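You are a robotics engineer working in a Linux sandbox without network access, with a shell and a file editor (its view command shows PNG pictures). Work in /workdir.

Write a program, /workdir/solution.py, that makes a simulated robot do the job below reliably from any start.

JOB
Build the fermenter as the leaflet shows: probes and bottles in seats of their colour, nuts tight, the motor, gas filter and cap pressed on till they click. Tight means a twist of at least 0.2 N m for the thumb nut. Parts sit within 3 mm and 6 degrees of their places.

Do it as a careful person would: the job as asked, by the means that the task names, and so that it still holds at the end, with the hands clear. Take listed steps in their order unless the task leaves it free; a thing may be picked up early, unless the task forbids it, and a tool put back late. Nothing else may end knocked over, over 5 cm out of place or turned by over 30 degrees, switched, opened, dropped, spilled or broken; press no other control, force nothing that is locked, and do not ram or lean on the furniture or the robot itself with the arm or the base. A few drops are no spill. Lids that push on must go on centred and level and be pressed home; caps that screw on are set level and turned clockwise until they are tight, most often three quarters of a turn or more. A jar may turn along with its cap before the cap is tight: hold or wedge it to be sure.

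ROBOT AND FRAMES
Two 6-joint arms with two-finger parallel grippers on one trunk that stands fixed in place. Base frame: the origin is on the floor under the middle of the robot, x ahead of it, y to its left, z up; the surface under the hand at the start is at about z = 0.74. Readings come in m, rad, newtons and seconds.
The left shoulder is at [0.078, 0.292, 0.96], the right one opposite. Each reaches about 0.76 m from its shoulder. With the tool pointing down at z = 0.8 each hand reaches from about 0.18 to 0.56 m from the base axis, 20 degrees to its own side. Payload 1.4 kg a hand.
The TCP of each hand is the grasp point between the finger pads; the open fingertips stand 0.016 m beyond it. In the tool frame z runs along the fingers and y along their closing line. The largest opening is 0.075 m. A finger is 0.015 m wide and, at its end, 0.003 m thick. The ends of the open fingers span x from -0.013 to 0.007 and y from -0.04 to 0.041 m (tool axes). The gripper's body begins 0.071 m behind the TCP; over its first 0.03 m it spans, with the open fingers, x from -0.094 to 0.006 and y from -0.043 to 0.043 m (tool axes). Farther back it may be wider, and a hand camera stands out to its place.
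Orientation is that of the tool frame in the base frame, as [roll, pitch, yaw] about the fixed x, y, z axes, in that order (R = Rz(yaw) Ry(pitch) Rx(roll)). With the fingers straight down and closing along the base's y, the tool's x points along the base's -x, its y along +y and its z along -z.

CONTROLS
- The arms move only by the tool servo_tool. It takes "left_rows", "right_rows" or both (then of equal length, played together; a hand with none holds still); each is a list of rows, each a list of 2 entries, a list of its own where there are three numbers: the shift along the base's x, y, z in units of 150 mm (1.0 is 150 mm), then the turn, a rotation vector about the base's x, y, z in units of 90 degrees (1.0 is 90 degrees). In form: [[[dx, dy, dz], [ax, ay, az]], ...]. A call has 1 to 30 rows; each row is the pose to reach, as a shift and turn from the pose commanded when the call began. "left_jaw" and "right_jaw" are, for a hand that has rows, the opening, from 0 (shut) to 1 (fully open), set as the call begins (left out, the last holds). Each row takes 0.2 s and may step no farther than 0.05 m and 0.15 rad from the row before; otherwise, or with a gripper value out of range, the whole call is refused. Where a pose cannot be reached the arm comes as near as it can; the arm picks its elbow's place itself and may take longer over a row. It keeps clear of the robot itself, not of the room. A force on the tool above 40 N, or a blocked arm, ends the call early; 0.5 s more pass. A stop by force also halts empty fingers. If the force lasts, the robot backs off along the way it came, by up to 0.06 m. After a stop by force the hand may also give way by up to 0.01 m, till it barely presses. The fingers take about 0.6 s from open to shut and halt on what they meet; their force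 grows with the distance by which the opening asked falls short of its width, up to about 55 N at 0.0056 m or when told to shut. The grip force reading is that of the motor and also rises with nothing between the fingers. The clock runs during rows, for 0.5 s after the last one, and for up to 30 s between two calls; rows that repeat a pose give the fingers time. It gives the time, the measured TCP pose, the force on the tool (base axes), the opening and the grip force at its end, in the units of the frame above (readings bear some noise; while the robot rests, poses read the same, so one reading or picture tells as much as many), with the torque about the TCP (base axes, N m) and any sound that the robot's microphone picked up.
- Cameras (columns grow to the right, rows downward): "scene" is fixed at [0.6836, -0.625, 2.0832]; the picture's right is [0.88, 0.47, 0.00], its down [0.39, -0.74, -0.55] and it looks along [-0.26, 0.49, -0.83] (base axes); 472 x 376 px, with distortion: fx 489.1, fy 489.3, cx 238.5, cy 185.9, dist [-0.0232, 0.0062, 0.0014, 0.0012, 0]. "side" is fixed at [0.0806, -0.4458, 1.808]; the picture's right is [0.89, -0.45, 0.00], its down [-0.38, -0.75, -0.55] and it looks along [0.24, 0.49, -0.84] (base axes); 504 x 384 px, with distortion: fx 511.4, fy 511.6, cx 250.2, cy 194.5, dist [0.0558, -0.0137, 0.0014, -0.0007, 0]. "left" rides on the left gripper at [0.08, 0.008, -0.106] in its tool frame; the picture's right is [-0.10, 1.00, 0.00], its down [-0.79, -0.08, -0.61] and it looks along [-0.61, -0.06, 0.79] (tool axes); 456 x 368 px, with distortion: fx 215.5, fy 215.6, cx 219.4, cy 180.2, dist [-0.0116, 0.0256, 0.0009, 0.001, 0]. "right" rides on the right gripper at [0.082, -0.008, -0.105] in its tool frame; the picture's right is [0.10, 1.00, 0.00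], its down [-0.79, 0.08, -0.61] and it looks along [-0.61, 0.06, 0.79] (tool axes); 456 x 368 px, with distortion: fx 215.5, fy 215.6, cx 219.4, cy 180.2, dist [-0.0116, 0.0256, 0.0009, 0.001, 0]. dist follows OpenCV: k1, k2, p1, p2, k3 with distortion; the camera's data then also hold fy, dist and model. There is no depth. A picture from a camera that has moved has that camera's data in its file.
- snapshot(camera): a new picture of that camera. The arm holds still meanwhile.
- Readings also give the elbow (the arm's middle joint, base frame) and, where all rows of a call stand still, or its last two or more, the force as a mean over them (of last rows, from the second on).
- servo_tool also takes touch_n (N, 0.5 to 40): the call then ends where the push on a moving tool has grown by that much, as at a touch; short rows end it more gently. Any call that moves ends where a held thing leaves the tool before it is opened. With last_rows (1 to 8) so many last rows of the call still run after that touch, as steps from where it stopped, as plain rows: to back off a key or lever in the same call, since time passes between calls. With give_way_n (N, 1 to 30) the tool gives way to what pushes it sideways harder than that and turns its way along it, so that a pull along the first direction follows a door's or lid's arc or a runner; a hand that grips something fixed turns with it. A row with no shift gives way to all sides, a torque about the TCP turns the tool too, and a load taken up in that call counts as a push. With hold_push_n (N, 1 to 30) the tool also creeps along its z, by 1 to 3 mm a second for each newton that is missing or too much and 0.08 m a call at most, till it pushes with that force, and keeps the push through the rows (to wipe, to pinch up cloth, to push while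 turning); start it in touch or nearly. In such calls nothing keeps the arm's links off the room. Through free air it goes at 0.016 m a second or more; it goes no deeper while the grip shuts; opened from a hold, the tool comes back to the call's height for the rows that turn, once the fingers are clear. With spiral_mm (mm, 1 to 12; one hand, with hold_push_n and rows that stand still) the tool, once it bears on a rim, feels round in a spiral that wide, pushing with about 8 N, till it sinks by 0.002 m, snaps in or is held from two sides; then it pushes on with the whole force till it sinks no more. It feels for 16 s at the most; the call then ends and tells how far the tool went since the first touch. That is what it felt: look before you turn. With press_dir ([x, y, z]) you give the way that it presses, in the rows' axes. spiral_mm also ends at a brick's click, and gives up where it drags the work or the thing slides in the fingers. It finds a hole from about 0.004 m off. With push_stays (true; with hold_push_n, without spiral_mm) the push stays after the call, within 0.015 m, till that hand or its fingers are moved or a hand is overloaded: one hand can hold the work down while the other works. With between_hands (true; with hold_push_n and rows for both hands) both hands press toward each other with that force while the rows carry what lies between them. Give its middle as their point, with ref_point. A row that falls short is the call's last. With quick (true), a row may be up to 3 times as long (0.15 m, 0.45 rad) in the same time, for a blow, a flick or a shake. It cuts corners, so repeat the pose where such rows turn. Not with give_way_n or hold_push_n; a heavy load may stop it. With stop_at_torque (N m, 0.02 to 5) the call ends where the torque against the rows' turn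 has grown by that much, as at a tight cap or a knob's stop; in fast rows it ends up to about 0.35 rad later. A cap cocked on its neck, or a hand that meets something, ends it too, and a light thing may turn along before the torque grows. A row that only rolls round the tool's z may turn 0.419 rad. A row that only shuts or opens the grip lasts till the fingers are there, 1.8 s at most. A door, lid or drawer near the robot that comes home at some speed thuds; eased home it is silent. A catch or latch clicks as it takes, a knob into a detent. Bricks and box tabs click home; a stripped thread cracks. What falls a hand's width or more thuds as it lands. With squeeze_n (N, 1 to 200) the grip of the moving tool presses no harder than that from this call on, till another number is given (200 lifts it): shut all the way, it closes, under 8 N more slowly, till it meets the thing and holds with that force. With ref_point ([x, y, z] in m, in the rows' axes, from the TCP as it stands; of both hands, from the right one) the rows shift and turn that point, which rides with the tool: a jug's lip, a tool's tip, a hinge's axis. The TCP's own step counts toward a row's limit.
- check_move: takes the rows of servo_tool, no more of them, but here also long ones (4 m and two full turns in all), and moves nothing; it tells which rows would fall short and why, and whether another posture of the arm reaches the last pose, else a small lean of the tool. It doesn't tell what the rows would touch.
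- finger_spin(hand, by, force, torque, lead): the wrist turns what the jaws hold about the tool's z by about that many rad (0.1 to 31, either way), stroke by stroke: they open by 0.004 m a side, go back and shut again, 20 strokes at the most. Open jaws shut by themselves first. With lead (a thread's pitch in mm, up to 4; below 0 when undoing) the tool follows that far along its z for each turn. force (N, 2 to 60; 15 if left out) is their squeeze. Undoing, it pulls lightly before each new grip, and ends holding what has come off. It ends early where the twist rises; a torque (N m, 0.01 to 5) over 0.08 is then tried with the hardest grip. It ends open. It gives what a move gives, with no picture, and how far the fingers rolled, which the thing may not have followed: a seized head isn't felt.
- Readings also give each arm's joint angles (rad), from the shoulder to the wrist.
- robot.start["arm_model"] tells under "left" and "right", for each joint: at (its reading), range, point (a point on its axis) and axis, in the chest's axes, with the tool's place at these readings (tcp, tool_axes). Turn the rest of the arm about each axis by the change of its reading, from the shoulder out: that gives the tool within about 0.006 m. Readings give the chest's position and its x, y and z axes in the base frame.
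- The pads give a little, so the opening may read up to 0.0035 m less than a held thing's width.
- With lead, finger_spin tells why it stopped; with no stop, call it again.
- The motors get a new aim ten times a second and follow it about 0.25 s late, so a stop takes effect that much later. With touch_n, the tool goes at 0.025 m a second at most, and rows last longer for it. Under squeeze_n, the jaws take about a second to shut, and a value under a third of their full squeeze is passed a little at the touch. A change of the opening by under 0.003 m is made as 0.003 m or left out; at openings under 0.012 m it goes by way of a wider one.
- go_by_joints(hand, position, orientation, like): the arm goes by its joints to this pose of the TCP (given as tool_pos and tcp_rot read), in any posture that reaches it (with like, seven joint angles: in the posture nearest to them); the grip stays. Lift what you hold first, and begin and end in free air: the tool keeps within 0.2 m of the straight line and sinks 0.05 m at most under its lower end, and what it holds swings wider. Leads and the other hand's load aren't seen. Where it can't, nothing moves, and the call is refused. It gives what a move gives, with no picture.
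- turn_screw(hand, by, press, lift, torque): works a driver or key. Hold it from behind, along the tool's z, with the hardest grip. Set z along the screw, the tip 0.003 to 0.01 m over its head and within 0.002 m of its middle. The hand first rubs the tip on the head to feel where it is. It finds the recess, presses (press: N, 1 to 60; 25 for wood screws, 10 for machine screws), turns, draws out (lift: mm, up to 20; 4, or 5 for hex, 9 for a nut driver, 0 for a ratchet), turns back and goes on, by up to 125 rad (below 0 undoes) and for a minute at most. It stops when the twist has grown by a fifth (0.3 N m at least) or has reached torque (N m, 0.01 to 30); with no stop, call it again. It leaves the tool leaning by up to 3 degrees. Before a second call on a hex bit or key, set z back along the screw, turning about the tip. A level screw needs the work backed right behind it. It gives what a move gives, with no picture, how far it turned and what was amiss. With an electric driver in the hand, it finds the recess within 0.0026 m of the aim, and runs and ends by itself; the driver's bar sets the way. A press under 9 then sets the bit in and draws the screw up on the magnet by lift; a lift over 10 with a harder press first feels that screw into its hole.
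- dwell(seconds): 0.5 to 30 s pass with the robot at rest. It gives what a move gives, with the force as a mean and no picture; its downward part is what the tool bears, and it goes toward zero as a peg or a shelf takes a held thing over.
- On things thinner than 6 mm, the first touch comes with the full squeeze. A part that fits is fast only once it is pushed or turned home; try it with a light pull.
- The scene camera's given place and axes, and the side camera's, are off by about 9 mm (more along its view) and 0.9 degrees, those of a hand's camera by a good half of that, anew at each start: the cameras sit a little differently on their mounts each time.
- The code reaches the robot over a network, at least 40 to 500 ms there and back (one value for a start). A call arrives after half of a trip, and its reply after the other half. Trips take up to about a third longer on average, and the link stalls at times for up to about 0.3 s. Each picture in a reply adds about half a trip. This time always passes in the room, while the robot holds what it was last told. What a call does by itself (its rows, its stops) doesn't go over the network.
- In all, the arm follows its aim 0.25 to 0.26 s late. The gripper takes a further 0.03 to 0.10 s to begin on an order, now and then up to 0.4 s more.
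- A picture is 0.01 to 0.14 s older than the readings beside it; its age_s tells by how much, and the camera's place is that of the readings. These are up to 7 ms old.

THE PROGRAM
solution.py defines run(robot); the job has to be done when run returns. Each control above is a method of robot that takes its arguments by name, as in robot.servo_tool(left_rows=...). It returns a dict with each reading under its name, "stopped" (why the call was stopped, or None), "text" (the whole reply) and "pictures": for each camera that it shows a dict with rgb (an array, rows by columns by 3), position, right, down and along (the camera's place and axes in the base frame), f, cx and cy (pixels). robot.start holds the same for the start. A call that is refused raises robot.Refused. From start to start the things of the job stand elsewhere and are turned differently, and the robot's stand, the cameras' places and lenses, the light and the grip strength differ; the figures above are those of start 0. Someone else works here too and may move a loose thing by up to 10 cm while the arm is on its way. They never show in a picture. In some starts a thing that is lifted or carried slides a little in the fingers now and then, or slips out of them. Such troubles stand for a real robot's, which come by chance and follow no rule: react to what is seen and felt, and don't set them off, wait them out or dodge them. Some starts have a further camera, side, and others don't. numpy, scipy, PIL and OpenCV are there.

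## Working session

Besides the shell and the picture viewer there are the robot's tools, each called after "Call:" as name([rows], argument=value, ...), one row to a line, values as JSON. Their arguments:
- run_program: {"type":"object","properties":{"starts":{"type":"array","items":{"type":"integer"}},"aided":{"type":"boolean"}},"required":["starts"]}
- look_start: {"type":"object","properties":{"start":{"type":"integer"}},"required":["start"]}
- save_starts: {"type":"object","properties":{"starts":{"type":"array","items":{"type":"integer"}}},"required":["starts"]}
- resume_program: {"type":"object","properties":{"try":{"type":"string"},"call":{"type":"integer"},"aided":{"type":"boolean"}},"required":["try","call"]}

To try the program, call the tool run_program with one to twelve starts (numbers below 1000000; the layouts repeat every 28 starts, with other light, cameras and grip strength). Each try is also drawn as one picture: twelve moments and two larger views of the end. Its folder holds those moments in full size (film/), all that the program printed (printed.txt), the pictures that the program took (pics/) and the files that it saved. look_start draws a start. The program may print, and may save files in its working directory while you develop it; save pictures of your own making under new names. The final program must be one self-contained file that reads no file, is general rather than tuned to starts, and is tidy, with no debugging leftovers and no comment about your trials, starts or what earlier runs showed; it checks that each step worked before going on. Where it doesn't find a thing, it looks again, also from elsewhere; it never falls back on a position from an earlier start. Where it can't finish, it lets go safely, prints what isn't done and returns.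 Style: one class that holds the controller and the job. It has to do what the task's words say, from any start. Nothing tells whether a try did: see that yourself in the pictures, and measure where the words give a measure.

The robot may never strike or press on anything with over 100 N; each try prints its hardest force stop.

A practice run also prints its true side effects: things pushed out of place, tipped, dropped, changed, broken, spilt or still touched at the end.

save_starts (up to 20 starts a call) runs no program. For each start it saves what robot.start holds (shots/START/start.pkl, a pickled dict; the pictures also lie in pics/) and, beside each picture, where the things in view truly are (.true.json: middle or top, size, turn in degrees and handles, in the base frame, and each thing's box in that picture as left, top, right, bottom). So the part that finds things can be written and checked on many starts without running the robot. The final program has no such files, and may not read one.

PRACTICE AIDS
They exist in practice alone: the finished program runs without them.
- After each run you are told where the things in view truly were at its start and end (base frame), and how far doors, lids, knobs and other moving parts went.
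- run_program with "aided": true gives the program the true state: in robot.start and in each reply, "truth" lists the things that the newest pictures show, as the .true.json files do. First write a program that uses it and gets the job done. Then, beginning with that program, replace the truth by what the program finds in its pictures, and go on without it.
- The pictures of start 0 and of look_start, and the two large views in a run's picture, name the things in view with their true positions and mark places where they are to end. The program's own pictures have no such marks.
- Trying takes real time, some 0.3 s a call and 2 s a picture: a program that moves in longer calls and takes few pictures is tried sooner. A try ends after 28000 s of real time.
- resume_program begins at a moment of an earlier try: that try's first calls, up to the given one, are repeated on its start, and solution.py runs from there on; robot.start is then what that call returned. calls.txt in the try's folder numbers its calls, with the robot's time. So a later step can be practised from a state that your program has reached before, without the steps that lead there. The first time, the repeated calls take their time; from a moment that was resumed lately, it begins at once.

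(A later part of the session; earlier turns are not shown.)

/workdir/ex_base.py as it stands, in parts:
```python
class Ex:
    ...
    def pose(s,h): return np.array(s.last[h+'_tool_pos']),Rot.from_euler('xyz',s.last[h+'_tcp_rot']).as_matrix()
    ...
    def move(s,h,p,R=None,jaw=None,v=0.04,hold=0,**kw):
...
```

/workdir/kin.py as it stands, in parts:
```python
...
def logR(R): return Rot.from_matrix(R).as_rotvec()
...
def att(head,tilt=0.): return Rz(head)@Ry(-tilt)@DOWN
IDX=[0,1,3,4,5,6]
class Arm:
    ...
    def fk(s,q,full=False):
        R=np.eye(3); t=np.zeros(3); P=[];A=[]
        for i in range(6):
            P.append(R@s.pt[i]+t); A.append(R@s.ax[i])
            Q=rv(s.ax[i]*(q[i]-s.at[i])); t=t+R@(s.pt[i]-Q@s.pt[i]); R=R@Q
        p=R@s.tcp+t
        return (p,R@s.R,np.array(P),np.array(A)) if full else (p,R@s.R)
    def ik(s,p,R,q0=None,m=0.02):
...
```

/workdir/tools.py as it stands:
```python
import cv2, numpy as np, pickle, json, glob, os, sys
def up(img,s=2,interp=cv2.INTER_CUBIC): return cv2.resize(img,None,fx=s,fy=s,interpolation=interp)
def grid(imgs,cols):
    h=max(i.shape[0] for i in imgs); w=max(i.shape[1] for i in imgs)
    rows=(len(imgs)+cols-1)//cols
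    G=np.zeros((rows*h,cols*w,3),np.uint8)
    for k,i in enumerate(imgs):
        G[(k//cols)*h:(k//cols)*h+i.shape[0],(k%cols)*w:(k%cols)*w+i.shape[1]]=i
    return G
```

View /workdir/v/a.png

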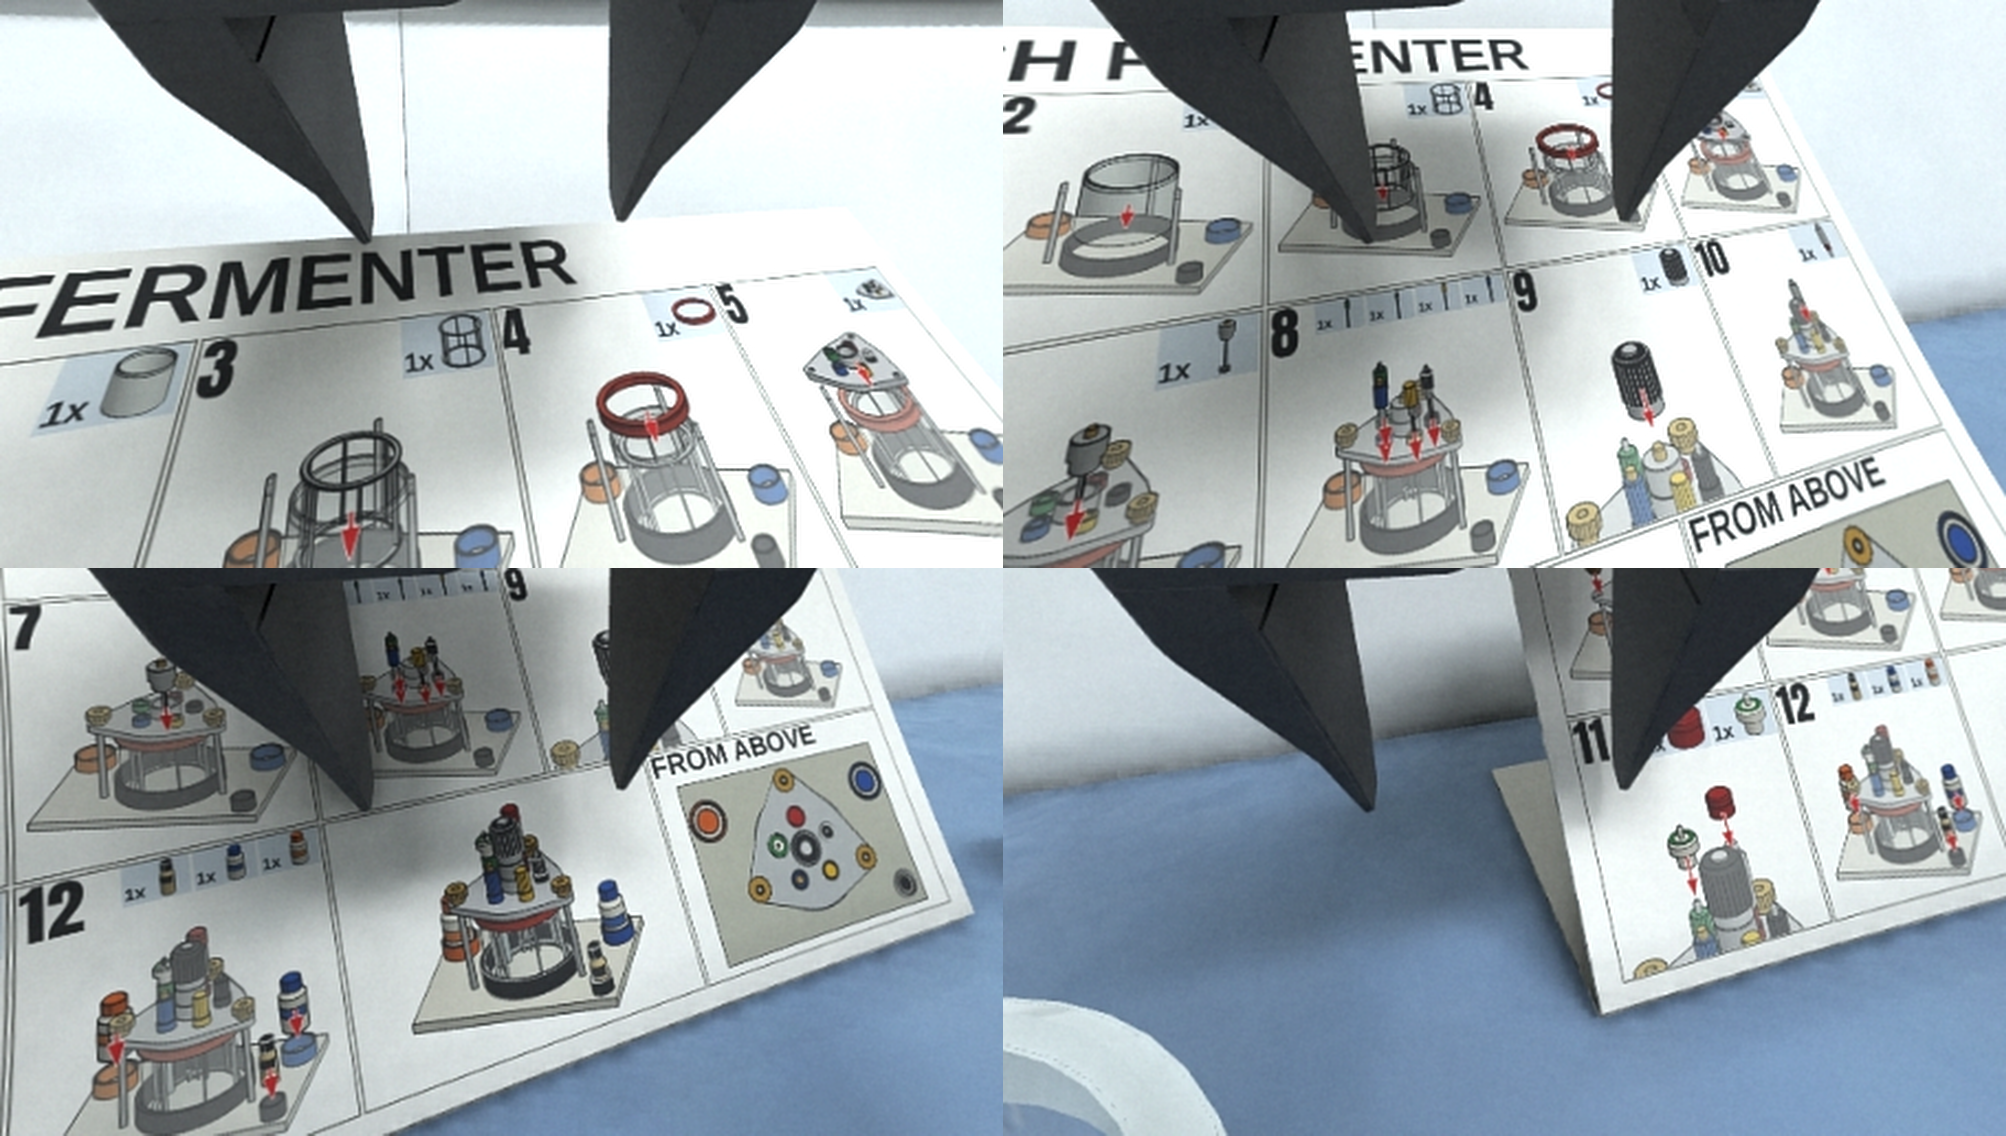

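```bash
cd /workdir
python3 -c "
from kin import *
from tools import *
np.set_printoptions(precision=2,suppress=True,linewidth=150)
st,log=pickle.load(open('runs/004_start27/log.pkl','rb'))
A=Arm(st['arm_model']['left'])
for t,o,c in log:
    if t!='move': continue
    q=np.array(o['left_joint angles'])[IDX]; p,R=A.fk(q); Rr=Rot.from_euler('xyz',o['left_tcp_rot']).as_matrix()
    qc=A.ik(*c['left'],q)[0]
    print((p-o['left_tool_pos'])*1000,logR(R@Rr.T)*1000,'q-qc',(q-qc)*1000)
for s in range(40):
    d=pickle.load(open(f'shots/{s}/start.pkl','rb')); r=[]
    for h in('left','right'):
        p=d['pictures'][h]; g=p['rgb'].mean(2)
        a=cv2.GaussianBlur(g,(0,0),0.7);b=cv2.GaussianBlur(g,(0,0),2)
        ga=np.hypot(*np.gradient(a));gb=np.hypot(*np.gradient(b))
        R=Rot.from_euler('xyz',d[h+'_tcp_rot']).as_matrix()
        r+=[f'sharp {np.percentile(ga,99.5)/np.percentile(gb,99.5):.2f} noise {np.median(abs(g-a))*2:.1f} mean {g.mean():.0f}',p['cx'],p['dist'][0]]
        if s<3: r+=[(p['position']-d[h+'_tool_pos'])@R*1000]
    print(s,*r)
"
```

```text
[-0.19  0.06 -0.13] [0.78 2.15 0.  ] q-qc [  6.77  18.2  -12.78  55.64  -6.89  24.06]
[0.21 0.73 0.22] [ 0.13 -0.23  3.46] q-qc [ -4.59 -33.63  50.31 -63.95 -12.53  15.47]
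[ 0.05 -0.36  0.21] [ 0.54 -1.19 -0.84] q-qc [ -0.88  17.79 -18.59  21.49  16.16  20.04]
[0.13 0.23 0.04] [-0.22  0.18  0.78] q-qc [  3.54  29.6  -26.17  12.4   11.24  18.8 ]
[-0.    0.15  0.24] [ 0.56 -1.05 -0.55] q-qc [  0.45  24.06 -21.06   2.29  19.89  17.9 ]
[-0.02 -0.26  0.9 ] [ 0.49 -0.47  0.48] q-qc [ -2.41  -6.76  19.81 -20.75  25.65  17.76]
[-0.01  0.13  0.09] [ 0.47 -0.21  0.52] q-qc [ -4.61 -13.98  16.18 -17.72 -11.91  11.28]
[-0.04  0.67  0.07] [ 0.82 -0.98  1.48] q-qc [  0.74  12.74  -9.48  13.92 -22.78 -17.82]
[0.1  0.11 0.05] [ 0.39 -0.94 -0.33] q-qc [  2.71 -21.79  26.98 -13.95 -22.8  -19.35]
[-0.13 -0.36 -0.34] [ 0.92  1.26 -0.47] q-qc [  2.58 -27.17  29.82 -32.13 -27.24 -18.4 ]
[ 0.02 -0.01  0.04] [ 0.34 -0.12 -0.07] q-qc [  2.41 -60.93 100.54 -67.91 -21.35 -15.22]
[ 0.19  0.38 -0.5 ] [-0.15  1.12 -1.39] q-qc [ -1.19 -70.91 110.31 -72.82  18.48 -16.68]
[-0.13 -0.32 -0.6 ] [0.18 0.33 0.05] q-qc [ -2.33  26.37 -15.05  18.78  19.85  14.06]
[ 0.15 -0.22  0.33] [-0.25  0.27  0.79] q-qc [  5.75  23.68 -24.87  15.91  10.61  18.98]
[ 0.23 -0.39  0.65] [-0.38 -1.84 -0.77] q-qc [ -1.9   26.2  -13.97  12.08  23.72  18.14]
[-0.13 -0.11 -0.12] [-2.3 -0.3 -0. ] q-qc [ -1.62   1.93  23.81 -17.89  22.47  17.38]
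[-0.1  -0.24 -0.03] [-0.47  0.18 -2.04] q-qc [ -3.    11.79  -3.28 -32.49 -18.79 -19.08]
0 sharp 1.64 noise 0.9 mean 103 219.4 -0.0116 [  79.71    7.71 -106.83] sharp 1.72 noise 1.4 mean 101 219.4 -0.0116 [  81.26   -8.39 -104.37]
1 sharp 1.61 noise 1.7 mean 87 219.4 -0.0116 [  80.      8.06 -106.86] sharp 1.89 noise 2.0 mean 86 219.4 -0.0116 [  79.53   -8.44 -105.99]
2 sharp 1.85 noise 0.7 mean 110 219.4 -0.0116 [  79.76    7.67 -106.74] sharp 1.90 noise 0.8 mean 99 219.4 -0.0116 [  78.86   -7.61 -106.03]
3 sharp 1.78 noise 0.9 mean 98 219.4 -0.0116 sharp 1.87 noise 1.4 mean 102 219.4 -0.0116
4 sharp 1.64 noise 1.2 mean 116 219.4 -0.0116 sharp 2.02 noise 1.7 mean 119 219.4 -0.0116
5 sharp 1.79 noise 0.9 mean 112 219.4 -0.0116 sharp 1.74 noise 1.9 mean 137 219.4 -0.0116
6 sharp 1.80 noise 1.0 mean 73 219.4 -0.0116 sharp 1.84 noise 1.3 mean 95 219.4 -0.0116
7 sharp 1.91 noise 0.6 mean 80 219.4 -0.0116 sharp 1.92 noise 1.1 mean 99 219.4 -0.0116
8 sharp 2.26 noise 1.9 mean 89 219.4 -0.0116 sharp 2.01 noise 1.9 mean 103 219.4 -0.0116
9 sharp 2.11 noise 1.1 mean 86 219.4 -0.0116 sharp 1.79 noise 0.9 mean 104 219.4 -0.0116
10 sharp 1.89 noise 0.9 mean 91 219.4 -0.0116 sharp 2.10 noise 1.7 mean 95 219.4 -0.0116
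11 sharp 2.09 noise 0.7 mean 93 219.4 -0.0116 sharp 2.01 noise 1.9 mean 105 219.4 -0.0116
12 sharp 1.92 noise 1.5 mean 108 219.4 -0.0116 sharp 1.77 noise 0.9 mean 111 219.4 -0.0116
13 sharp 1.77 noise 0.7 mean 97 219.4 -0.0116 sharp 1.90 noise 1.1 mean 116 219.4 -0.0116
14 sharp 2.03 noise 0.8 mean 87 219.4 -0.0116 sharp 1.63 noise 1.9 mean 93 219.4 -0.0116
15 sharp 1.78 noise 1.2 mean 73 219.4 -0.0116 sharp 1.78 noise 2.0 mean 105 219.4 -0.0116
16 sharp 2.04 noise 1.0 mean 107 219.4 -0.0116 sharp 1.78 noise 1.9 mean 108 219.4 -0.0116
17 sharp 1.90 noise 1.1 mean 90 219.4 -0.0116 sharp 1.96 noise 0.6 mean 108 219.4 -0.0116
18 sharp 1.58 noise 1.4 mean 93 219.4 -0.0116 sharp 2.08 noise 1.3 mean 98 219.4 -0.0116
19 sharp 1.65 noise 1.2 mean 99 219.4 -0.0116 sharp 2.00 noise 0.7 mean 102 219.4 -0.0116
20 sharp 2.22 noise 1.7 mean 91 219.4 -0.0116 sharp 2.05 noise 1.4 mean 95 219.4 -0.0116
21 sharp 1.86 noise 2.0 mean 93 219.4 -0.0116 sharp 1.89 noise 2.0 mean 113 219.4 -0.0116
22 sharp 1.94 noise 1.1 mean 93 219.4 -0.0116 sharp 1.86 noise 0.8 mean 100 219.4 -0.0116
23 sharp 1.74 noise 1.2 mean 104 219.4 -0.0116 sharp 1.81 noise 0.7 mean 107 219.4 -0.0116
24 sharp 2.11 noise 0.9 mean 92 219.4 -0.0116 sharp 2.02 noise 0.9 mean 60 219.4 -0.0116
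25 sharp 2.00 noise 1.0 mean 105 219.4 -0.0116 sharp 1.71 noise 1.4 mean 116 219.4 -0.0116
26 sharp 2.05 noise 1.7 mean 97 219.4 -0.0116 sharp 1.87 noise 0.8 mean 116 219.4 -0.0116
27 sharp 1.97 noise 1.1 mean 109 219.4 -0.0116 sharp 2.02 noise 1.4 mean 122 219.4 -0.0116
28 sharp 2.01 noise 1.2 mean 102 219.4 -0.0116 sharp 1.98 noise 2.0 mean 98 219.4 -0.0116
29 sharp 1.58 noise 0.9 mean 100 219.4 -0.0116 sharp 1.91 noise 0.9 mean 112 219.4 -0.0116
30 sharp 2.08 noise 2.0 mean 111 219.4 -0.0116 sharp 2.08 noise 1.1 mean 111 219.4 -0.0116
31 sharp 1.60 noise 0.6 mean 77 219.4 -0.0116 sharp 2.13 noise 1.0 mean 100 219.4 -0.0116
32 sharp 1.88 noise 1.5 mean 83 219.4 -0.0116 sharp 1.74 noise 0.8 mean 109 219.4 -0.0116
33 sharp 1.76 noise 0.9 mean 87 219.4 -0.0116 sharp 2.30 noise 0.9 mean 117 219.4 -0.0116
34 sharp 1.86 noise 0.9 mean 110 219.4 -0.0116 sharp 2.18 noise 2.0 mean 126 219.4 -0.0116
35 sharp 2.32 noise 0.7 mean 90 219.4 -0.0116 sharp 1.99 noise 1.0 mean 91 219.4 -0.0116
36 sharp 2.44 noise 1.8 mean 85 219.4 -0.0116 sharp 2.00 noise 0.7 mean 94 219.4 -0.0116
37 sharp 1.66 noise 2.0 mean 92 219.4 -0.0116 sharp 2.01 noise 1.6 mean 110 219.4 -0.0116
38 sharp 1.94 noise 1.3 mean 104 219.4 -0.0116 sharp 2.08 noise 1.4 mean 114 219.4 -0.0116
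39 sharp 1.79 noise 1.2 mean 100 219.4 -0.0116 sharp 2.00 noise 0.8 mean 123 219.4 -0.0116
```

```bash
cd /workdir && cat > ex1.py <<'E'
def run(robot):
    np.set_printoptions(precision=1,suppress=True,linewidth=150)
    e=Ex(robot); h='left'
    A=Arm(robot.start['arm_model'][h])
    e.move(h,[0.42,0.2,0.97],att(0,np.radians(10)),hold=3)
    q0=A.ik(*e.cmd[h])[0]
    out=[]
    def go(dq,n=1,hold=0):
        p,R=A.fk(q0+dq); p0,R0=e.cmd[h]; d=p-p0; w=logR(R@R0.T)
        rows=[[list(d*k/n/0.15),list(w*k/n/(np.pi/2))] for k in range(1,n+1)]; rows+=[rows[-1]]*hold
        o=robot.servo_tool(left_rows=rows); e.last=o; e.cmd[h]=(p,R)
        q=np.array(o['left_joint angles'])[IDX]; q2=A.ik(*e.pose(h),q)[0]
        print(o['time_s'],'cmd',dq*1000,'q',(q2-q0)*1000,'F',o['left_ft_force']); out.append((dq,o))
    for j in range(6):
        for a in (10,20,30,40,45,50,50,30,10,0,-5,-10,-20,0):
            dq=np.zeros(6);dq[j]=a/1000; go(dq)
        print()
    for a in (10,20,30,40,42,44,46,46,46,46,30,10,0,-5,-10,-20,0):
        go(np.array([1,1,-1,1,1,1])*a/1000)
    for k in range(3):
        o=robot.dwell(seconds=3);print(o['time_s'],(np.array(o['left_joint angles'])[IDX]-q0)*1000)
    pickle.dump(out,open('log.pkl','wb'))
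    print(' '*3000)
E
cat kin.py ex_base.py ex1.py > solution.py
```

```text
(no output)
```

Call:
run_program(starts=[27,20], aided=true)

```text
start 27: the program ran to its end; ended at 109 s after 105 calls; force stops 0; side effects: none; picture: runs/005_start27/film.png
truly, at the start (base frame, m): culture vessel middle [0.474, 0.375, 0.792], turned 167.0 degrees; baffle cage middle [0.458, 0.646, 0.784], turned 73.0 degrees; sealing ring middle [0.285, 0.407, 0.748], turned -105.0 degrees; fermenter head middle [0.244, 0.606, 0.755], turned 104.0 degrees; stirrer middle [0.499, -0.052, 0.812], turned -142.0 degrees; blue acidity probe middle [0.431, -0.188, 0.83], turned -90.0 degrees; yellow temperature probe middle [0.431, -0.098, 0.83], turned -90.0 degrees; black sampling tube middle [0.431, -0.278, 0.823], turned -90.0 degrees; green gas tube middle [0.431, -0.143, 0.827], turned -90.0 degrees; red condenser middle [0.431, -0.233, 0.886], turned -90.0 degrees; acid bottle middle [0.3, -0.106, 0.778], turned -97.0 degrees; alkali bottle middle [0.226, -0.327, 0.778], turned 76.0 degrees; inoculum vial middle [0.323, -0.277, 0.772], turned -83.0 degrees; thumb nut middle [0.334, -0.048, 0.749], turned 143.0 degrees; thumb nut middle [0.176, 0.092, 0.749], turned -102.0 degrees; thumb nut middle [0.235, -0.091, 0.749], turned 170.0 degrees
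truly, at the end (base frame, m): culture vessel middle [0.474, 0.375, 0.792], turned 167.0 degrees; baffle cage middle [0.458, 0.646, 0.784], turned 73.0 degrees; sealing ring middle [0.285, 0.407, 0.748], turned -105.0 degrees; fermenter head middle [0.244, 0.606, 0.755], turned 104.0 degrees; stirrer middle [0.499, -0.052, 0.812], turned -142.0 degrees; blue acidity probe middle [0.431, -0.188, 0.83], turned -90.0 degrees; yellow temperature probe middle [0.431, -0.098, 0.83], turned -90.0 degrees; black sampling tube middle [0.431, -0.278, 0.823], turned -90.0 degrees; green gas tube middle [0.431, -0.143, 0.827], turned -90.0 degrees; red condenser middle [0.431, -0.233, 0.886], turned -90.0 degrees; acid bottle middle [0.3, -0.106, 0.778], turned -97.0 degrees; alkali bottle middle [0.226, -0.327, 0.778], turned 76.0 degrees; inoculum vial middle [0.323, -0.277, 0.772], turned -83.0 degrees; thumb nut middle [0.334, -0.048, 0.749], turned 143.0 degrees; thumb nut middle [0.176, 0.092, 0.749], turned -102.0 degrees; thumb nut middle [0.235, -0.091, 0.749], turned 170.0 degrees

start 20: the program ran to its end; ended at 106 s after 105 calls; force stops 0; side effects: none; picture: runs/005_start20/film.png
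truly, at the start (base frame, m): culture vessel middle [0.498, 0.353, 0.792], turned -61.0 degrees; baffle cage middle [0.458, 0.525, 0.784], turned -22.0 degrees; sealing ring middle [0.326, 0.342, 0.748], turned 4.0 degrees; fermenter head middle [0.266, 0.541, 0.755], turned -92.0 degrees; stirrer middle [0.572, -0.289, 0.812], turned -72.0 degrees; blue acidity probe middle [0.481, -0.238, 0.83], turned -90.0 degrees; yellow temperature probe middle [0.481, -0.148, 0.83], turned -90.0 degrees; black sampling tube middle [0.481, -0.328, 0.823], turned -90.0 degrees; green gas tube middle [0.481, -0.193, 0.827], turned -90.0 degrees; red condenser middle [0.481, -0.283, 0.886], turned -90.0 degrees; acid bottle middle [0.574, -0.358, 0.778], turned 112.0 degrees; alkali bottle middle [0.314, -0.279, 0.778], turned 12.0 degrees; inoculum vial middle [0.217, -0.048, 0.772], turned 85.0 degrees; thumb nut middle [0.227, -0.226, 0.749], turned -149.0 degrees; thumb nut middle [0.594, -0.12, 0.749], turned -93.0 degrees; thumb nut middle [0.362, -0.078, 0.749], turned -160.0 degrees
truly, at the end (base frame, m): culture vessel middle [0.498, 0.353, 0.792], turned -61.0 degrees; baffle cage middle [0.458, 0.525, 0.784], turned -22.0 degrees; sealing ring middle [0.326, 0.342, 0.748], turned 4.0 degrees; fermenter head middle [0.266, 0.541, 0.755], turned -92.0 degrees; stirrer middle [0.572, -0.289, 0.812], turned -72.0 degrees; blue acidity probe middle [0.481, -0.238, 0.83], turned -90.0 degrees; yellow temperature probe middle [0.481, -0.148, 0.83], turned -90.0 degrees; black sampling tube middle [0.481, -0.328, 0.823], turned -90.0 degrees; green gas tube middle [0.481, -0.193, 0.827], turned -90.0 degrees; red condenser middle [0.481, -0.283, 0.886], turned -90.0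 degrees; acid bottle middle [0.574, -0.358, 0.778], turned 112.0 degrees; alkali bottle middle [0.314, -0.279, 0.778], turned 12.0 degrees; inoculum vial middle [0.217, -0.048, 0.772], turned 85.0 degrees; thumb nut middle [0.227, -0.226, 0.749], turned -149.0 degrees; thumb nut middle [0.594, -0.12, 0.749], turned -93.0 degrees; thumb nut middle [0.362, -0.078, 0.749], turned -160.0 degrees
```

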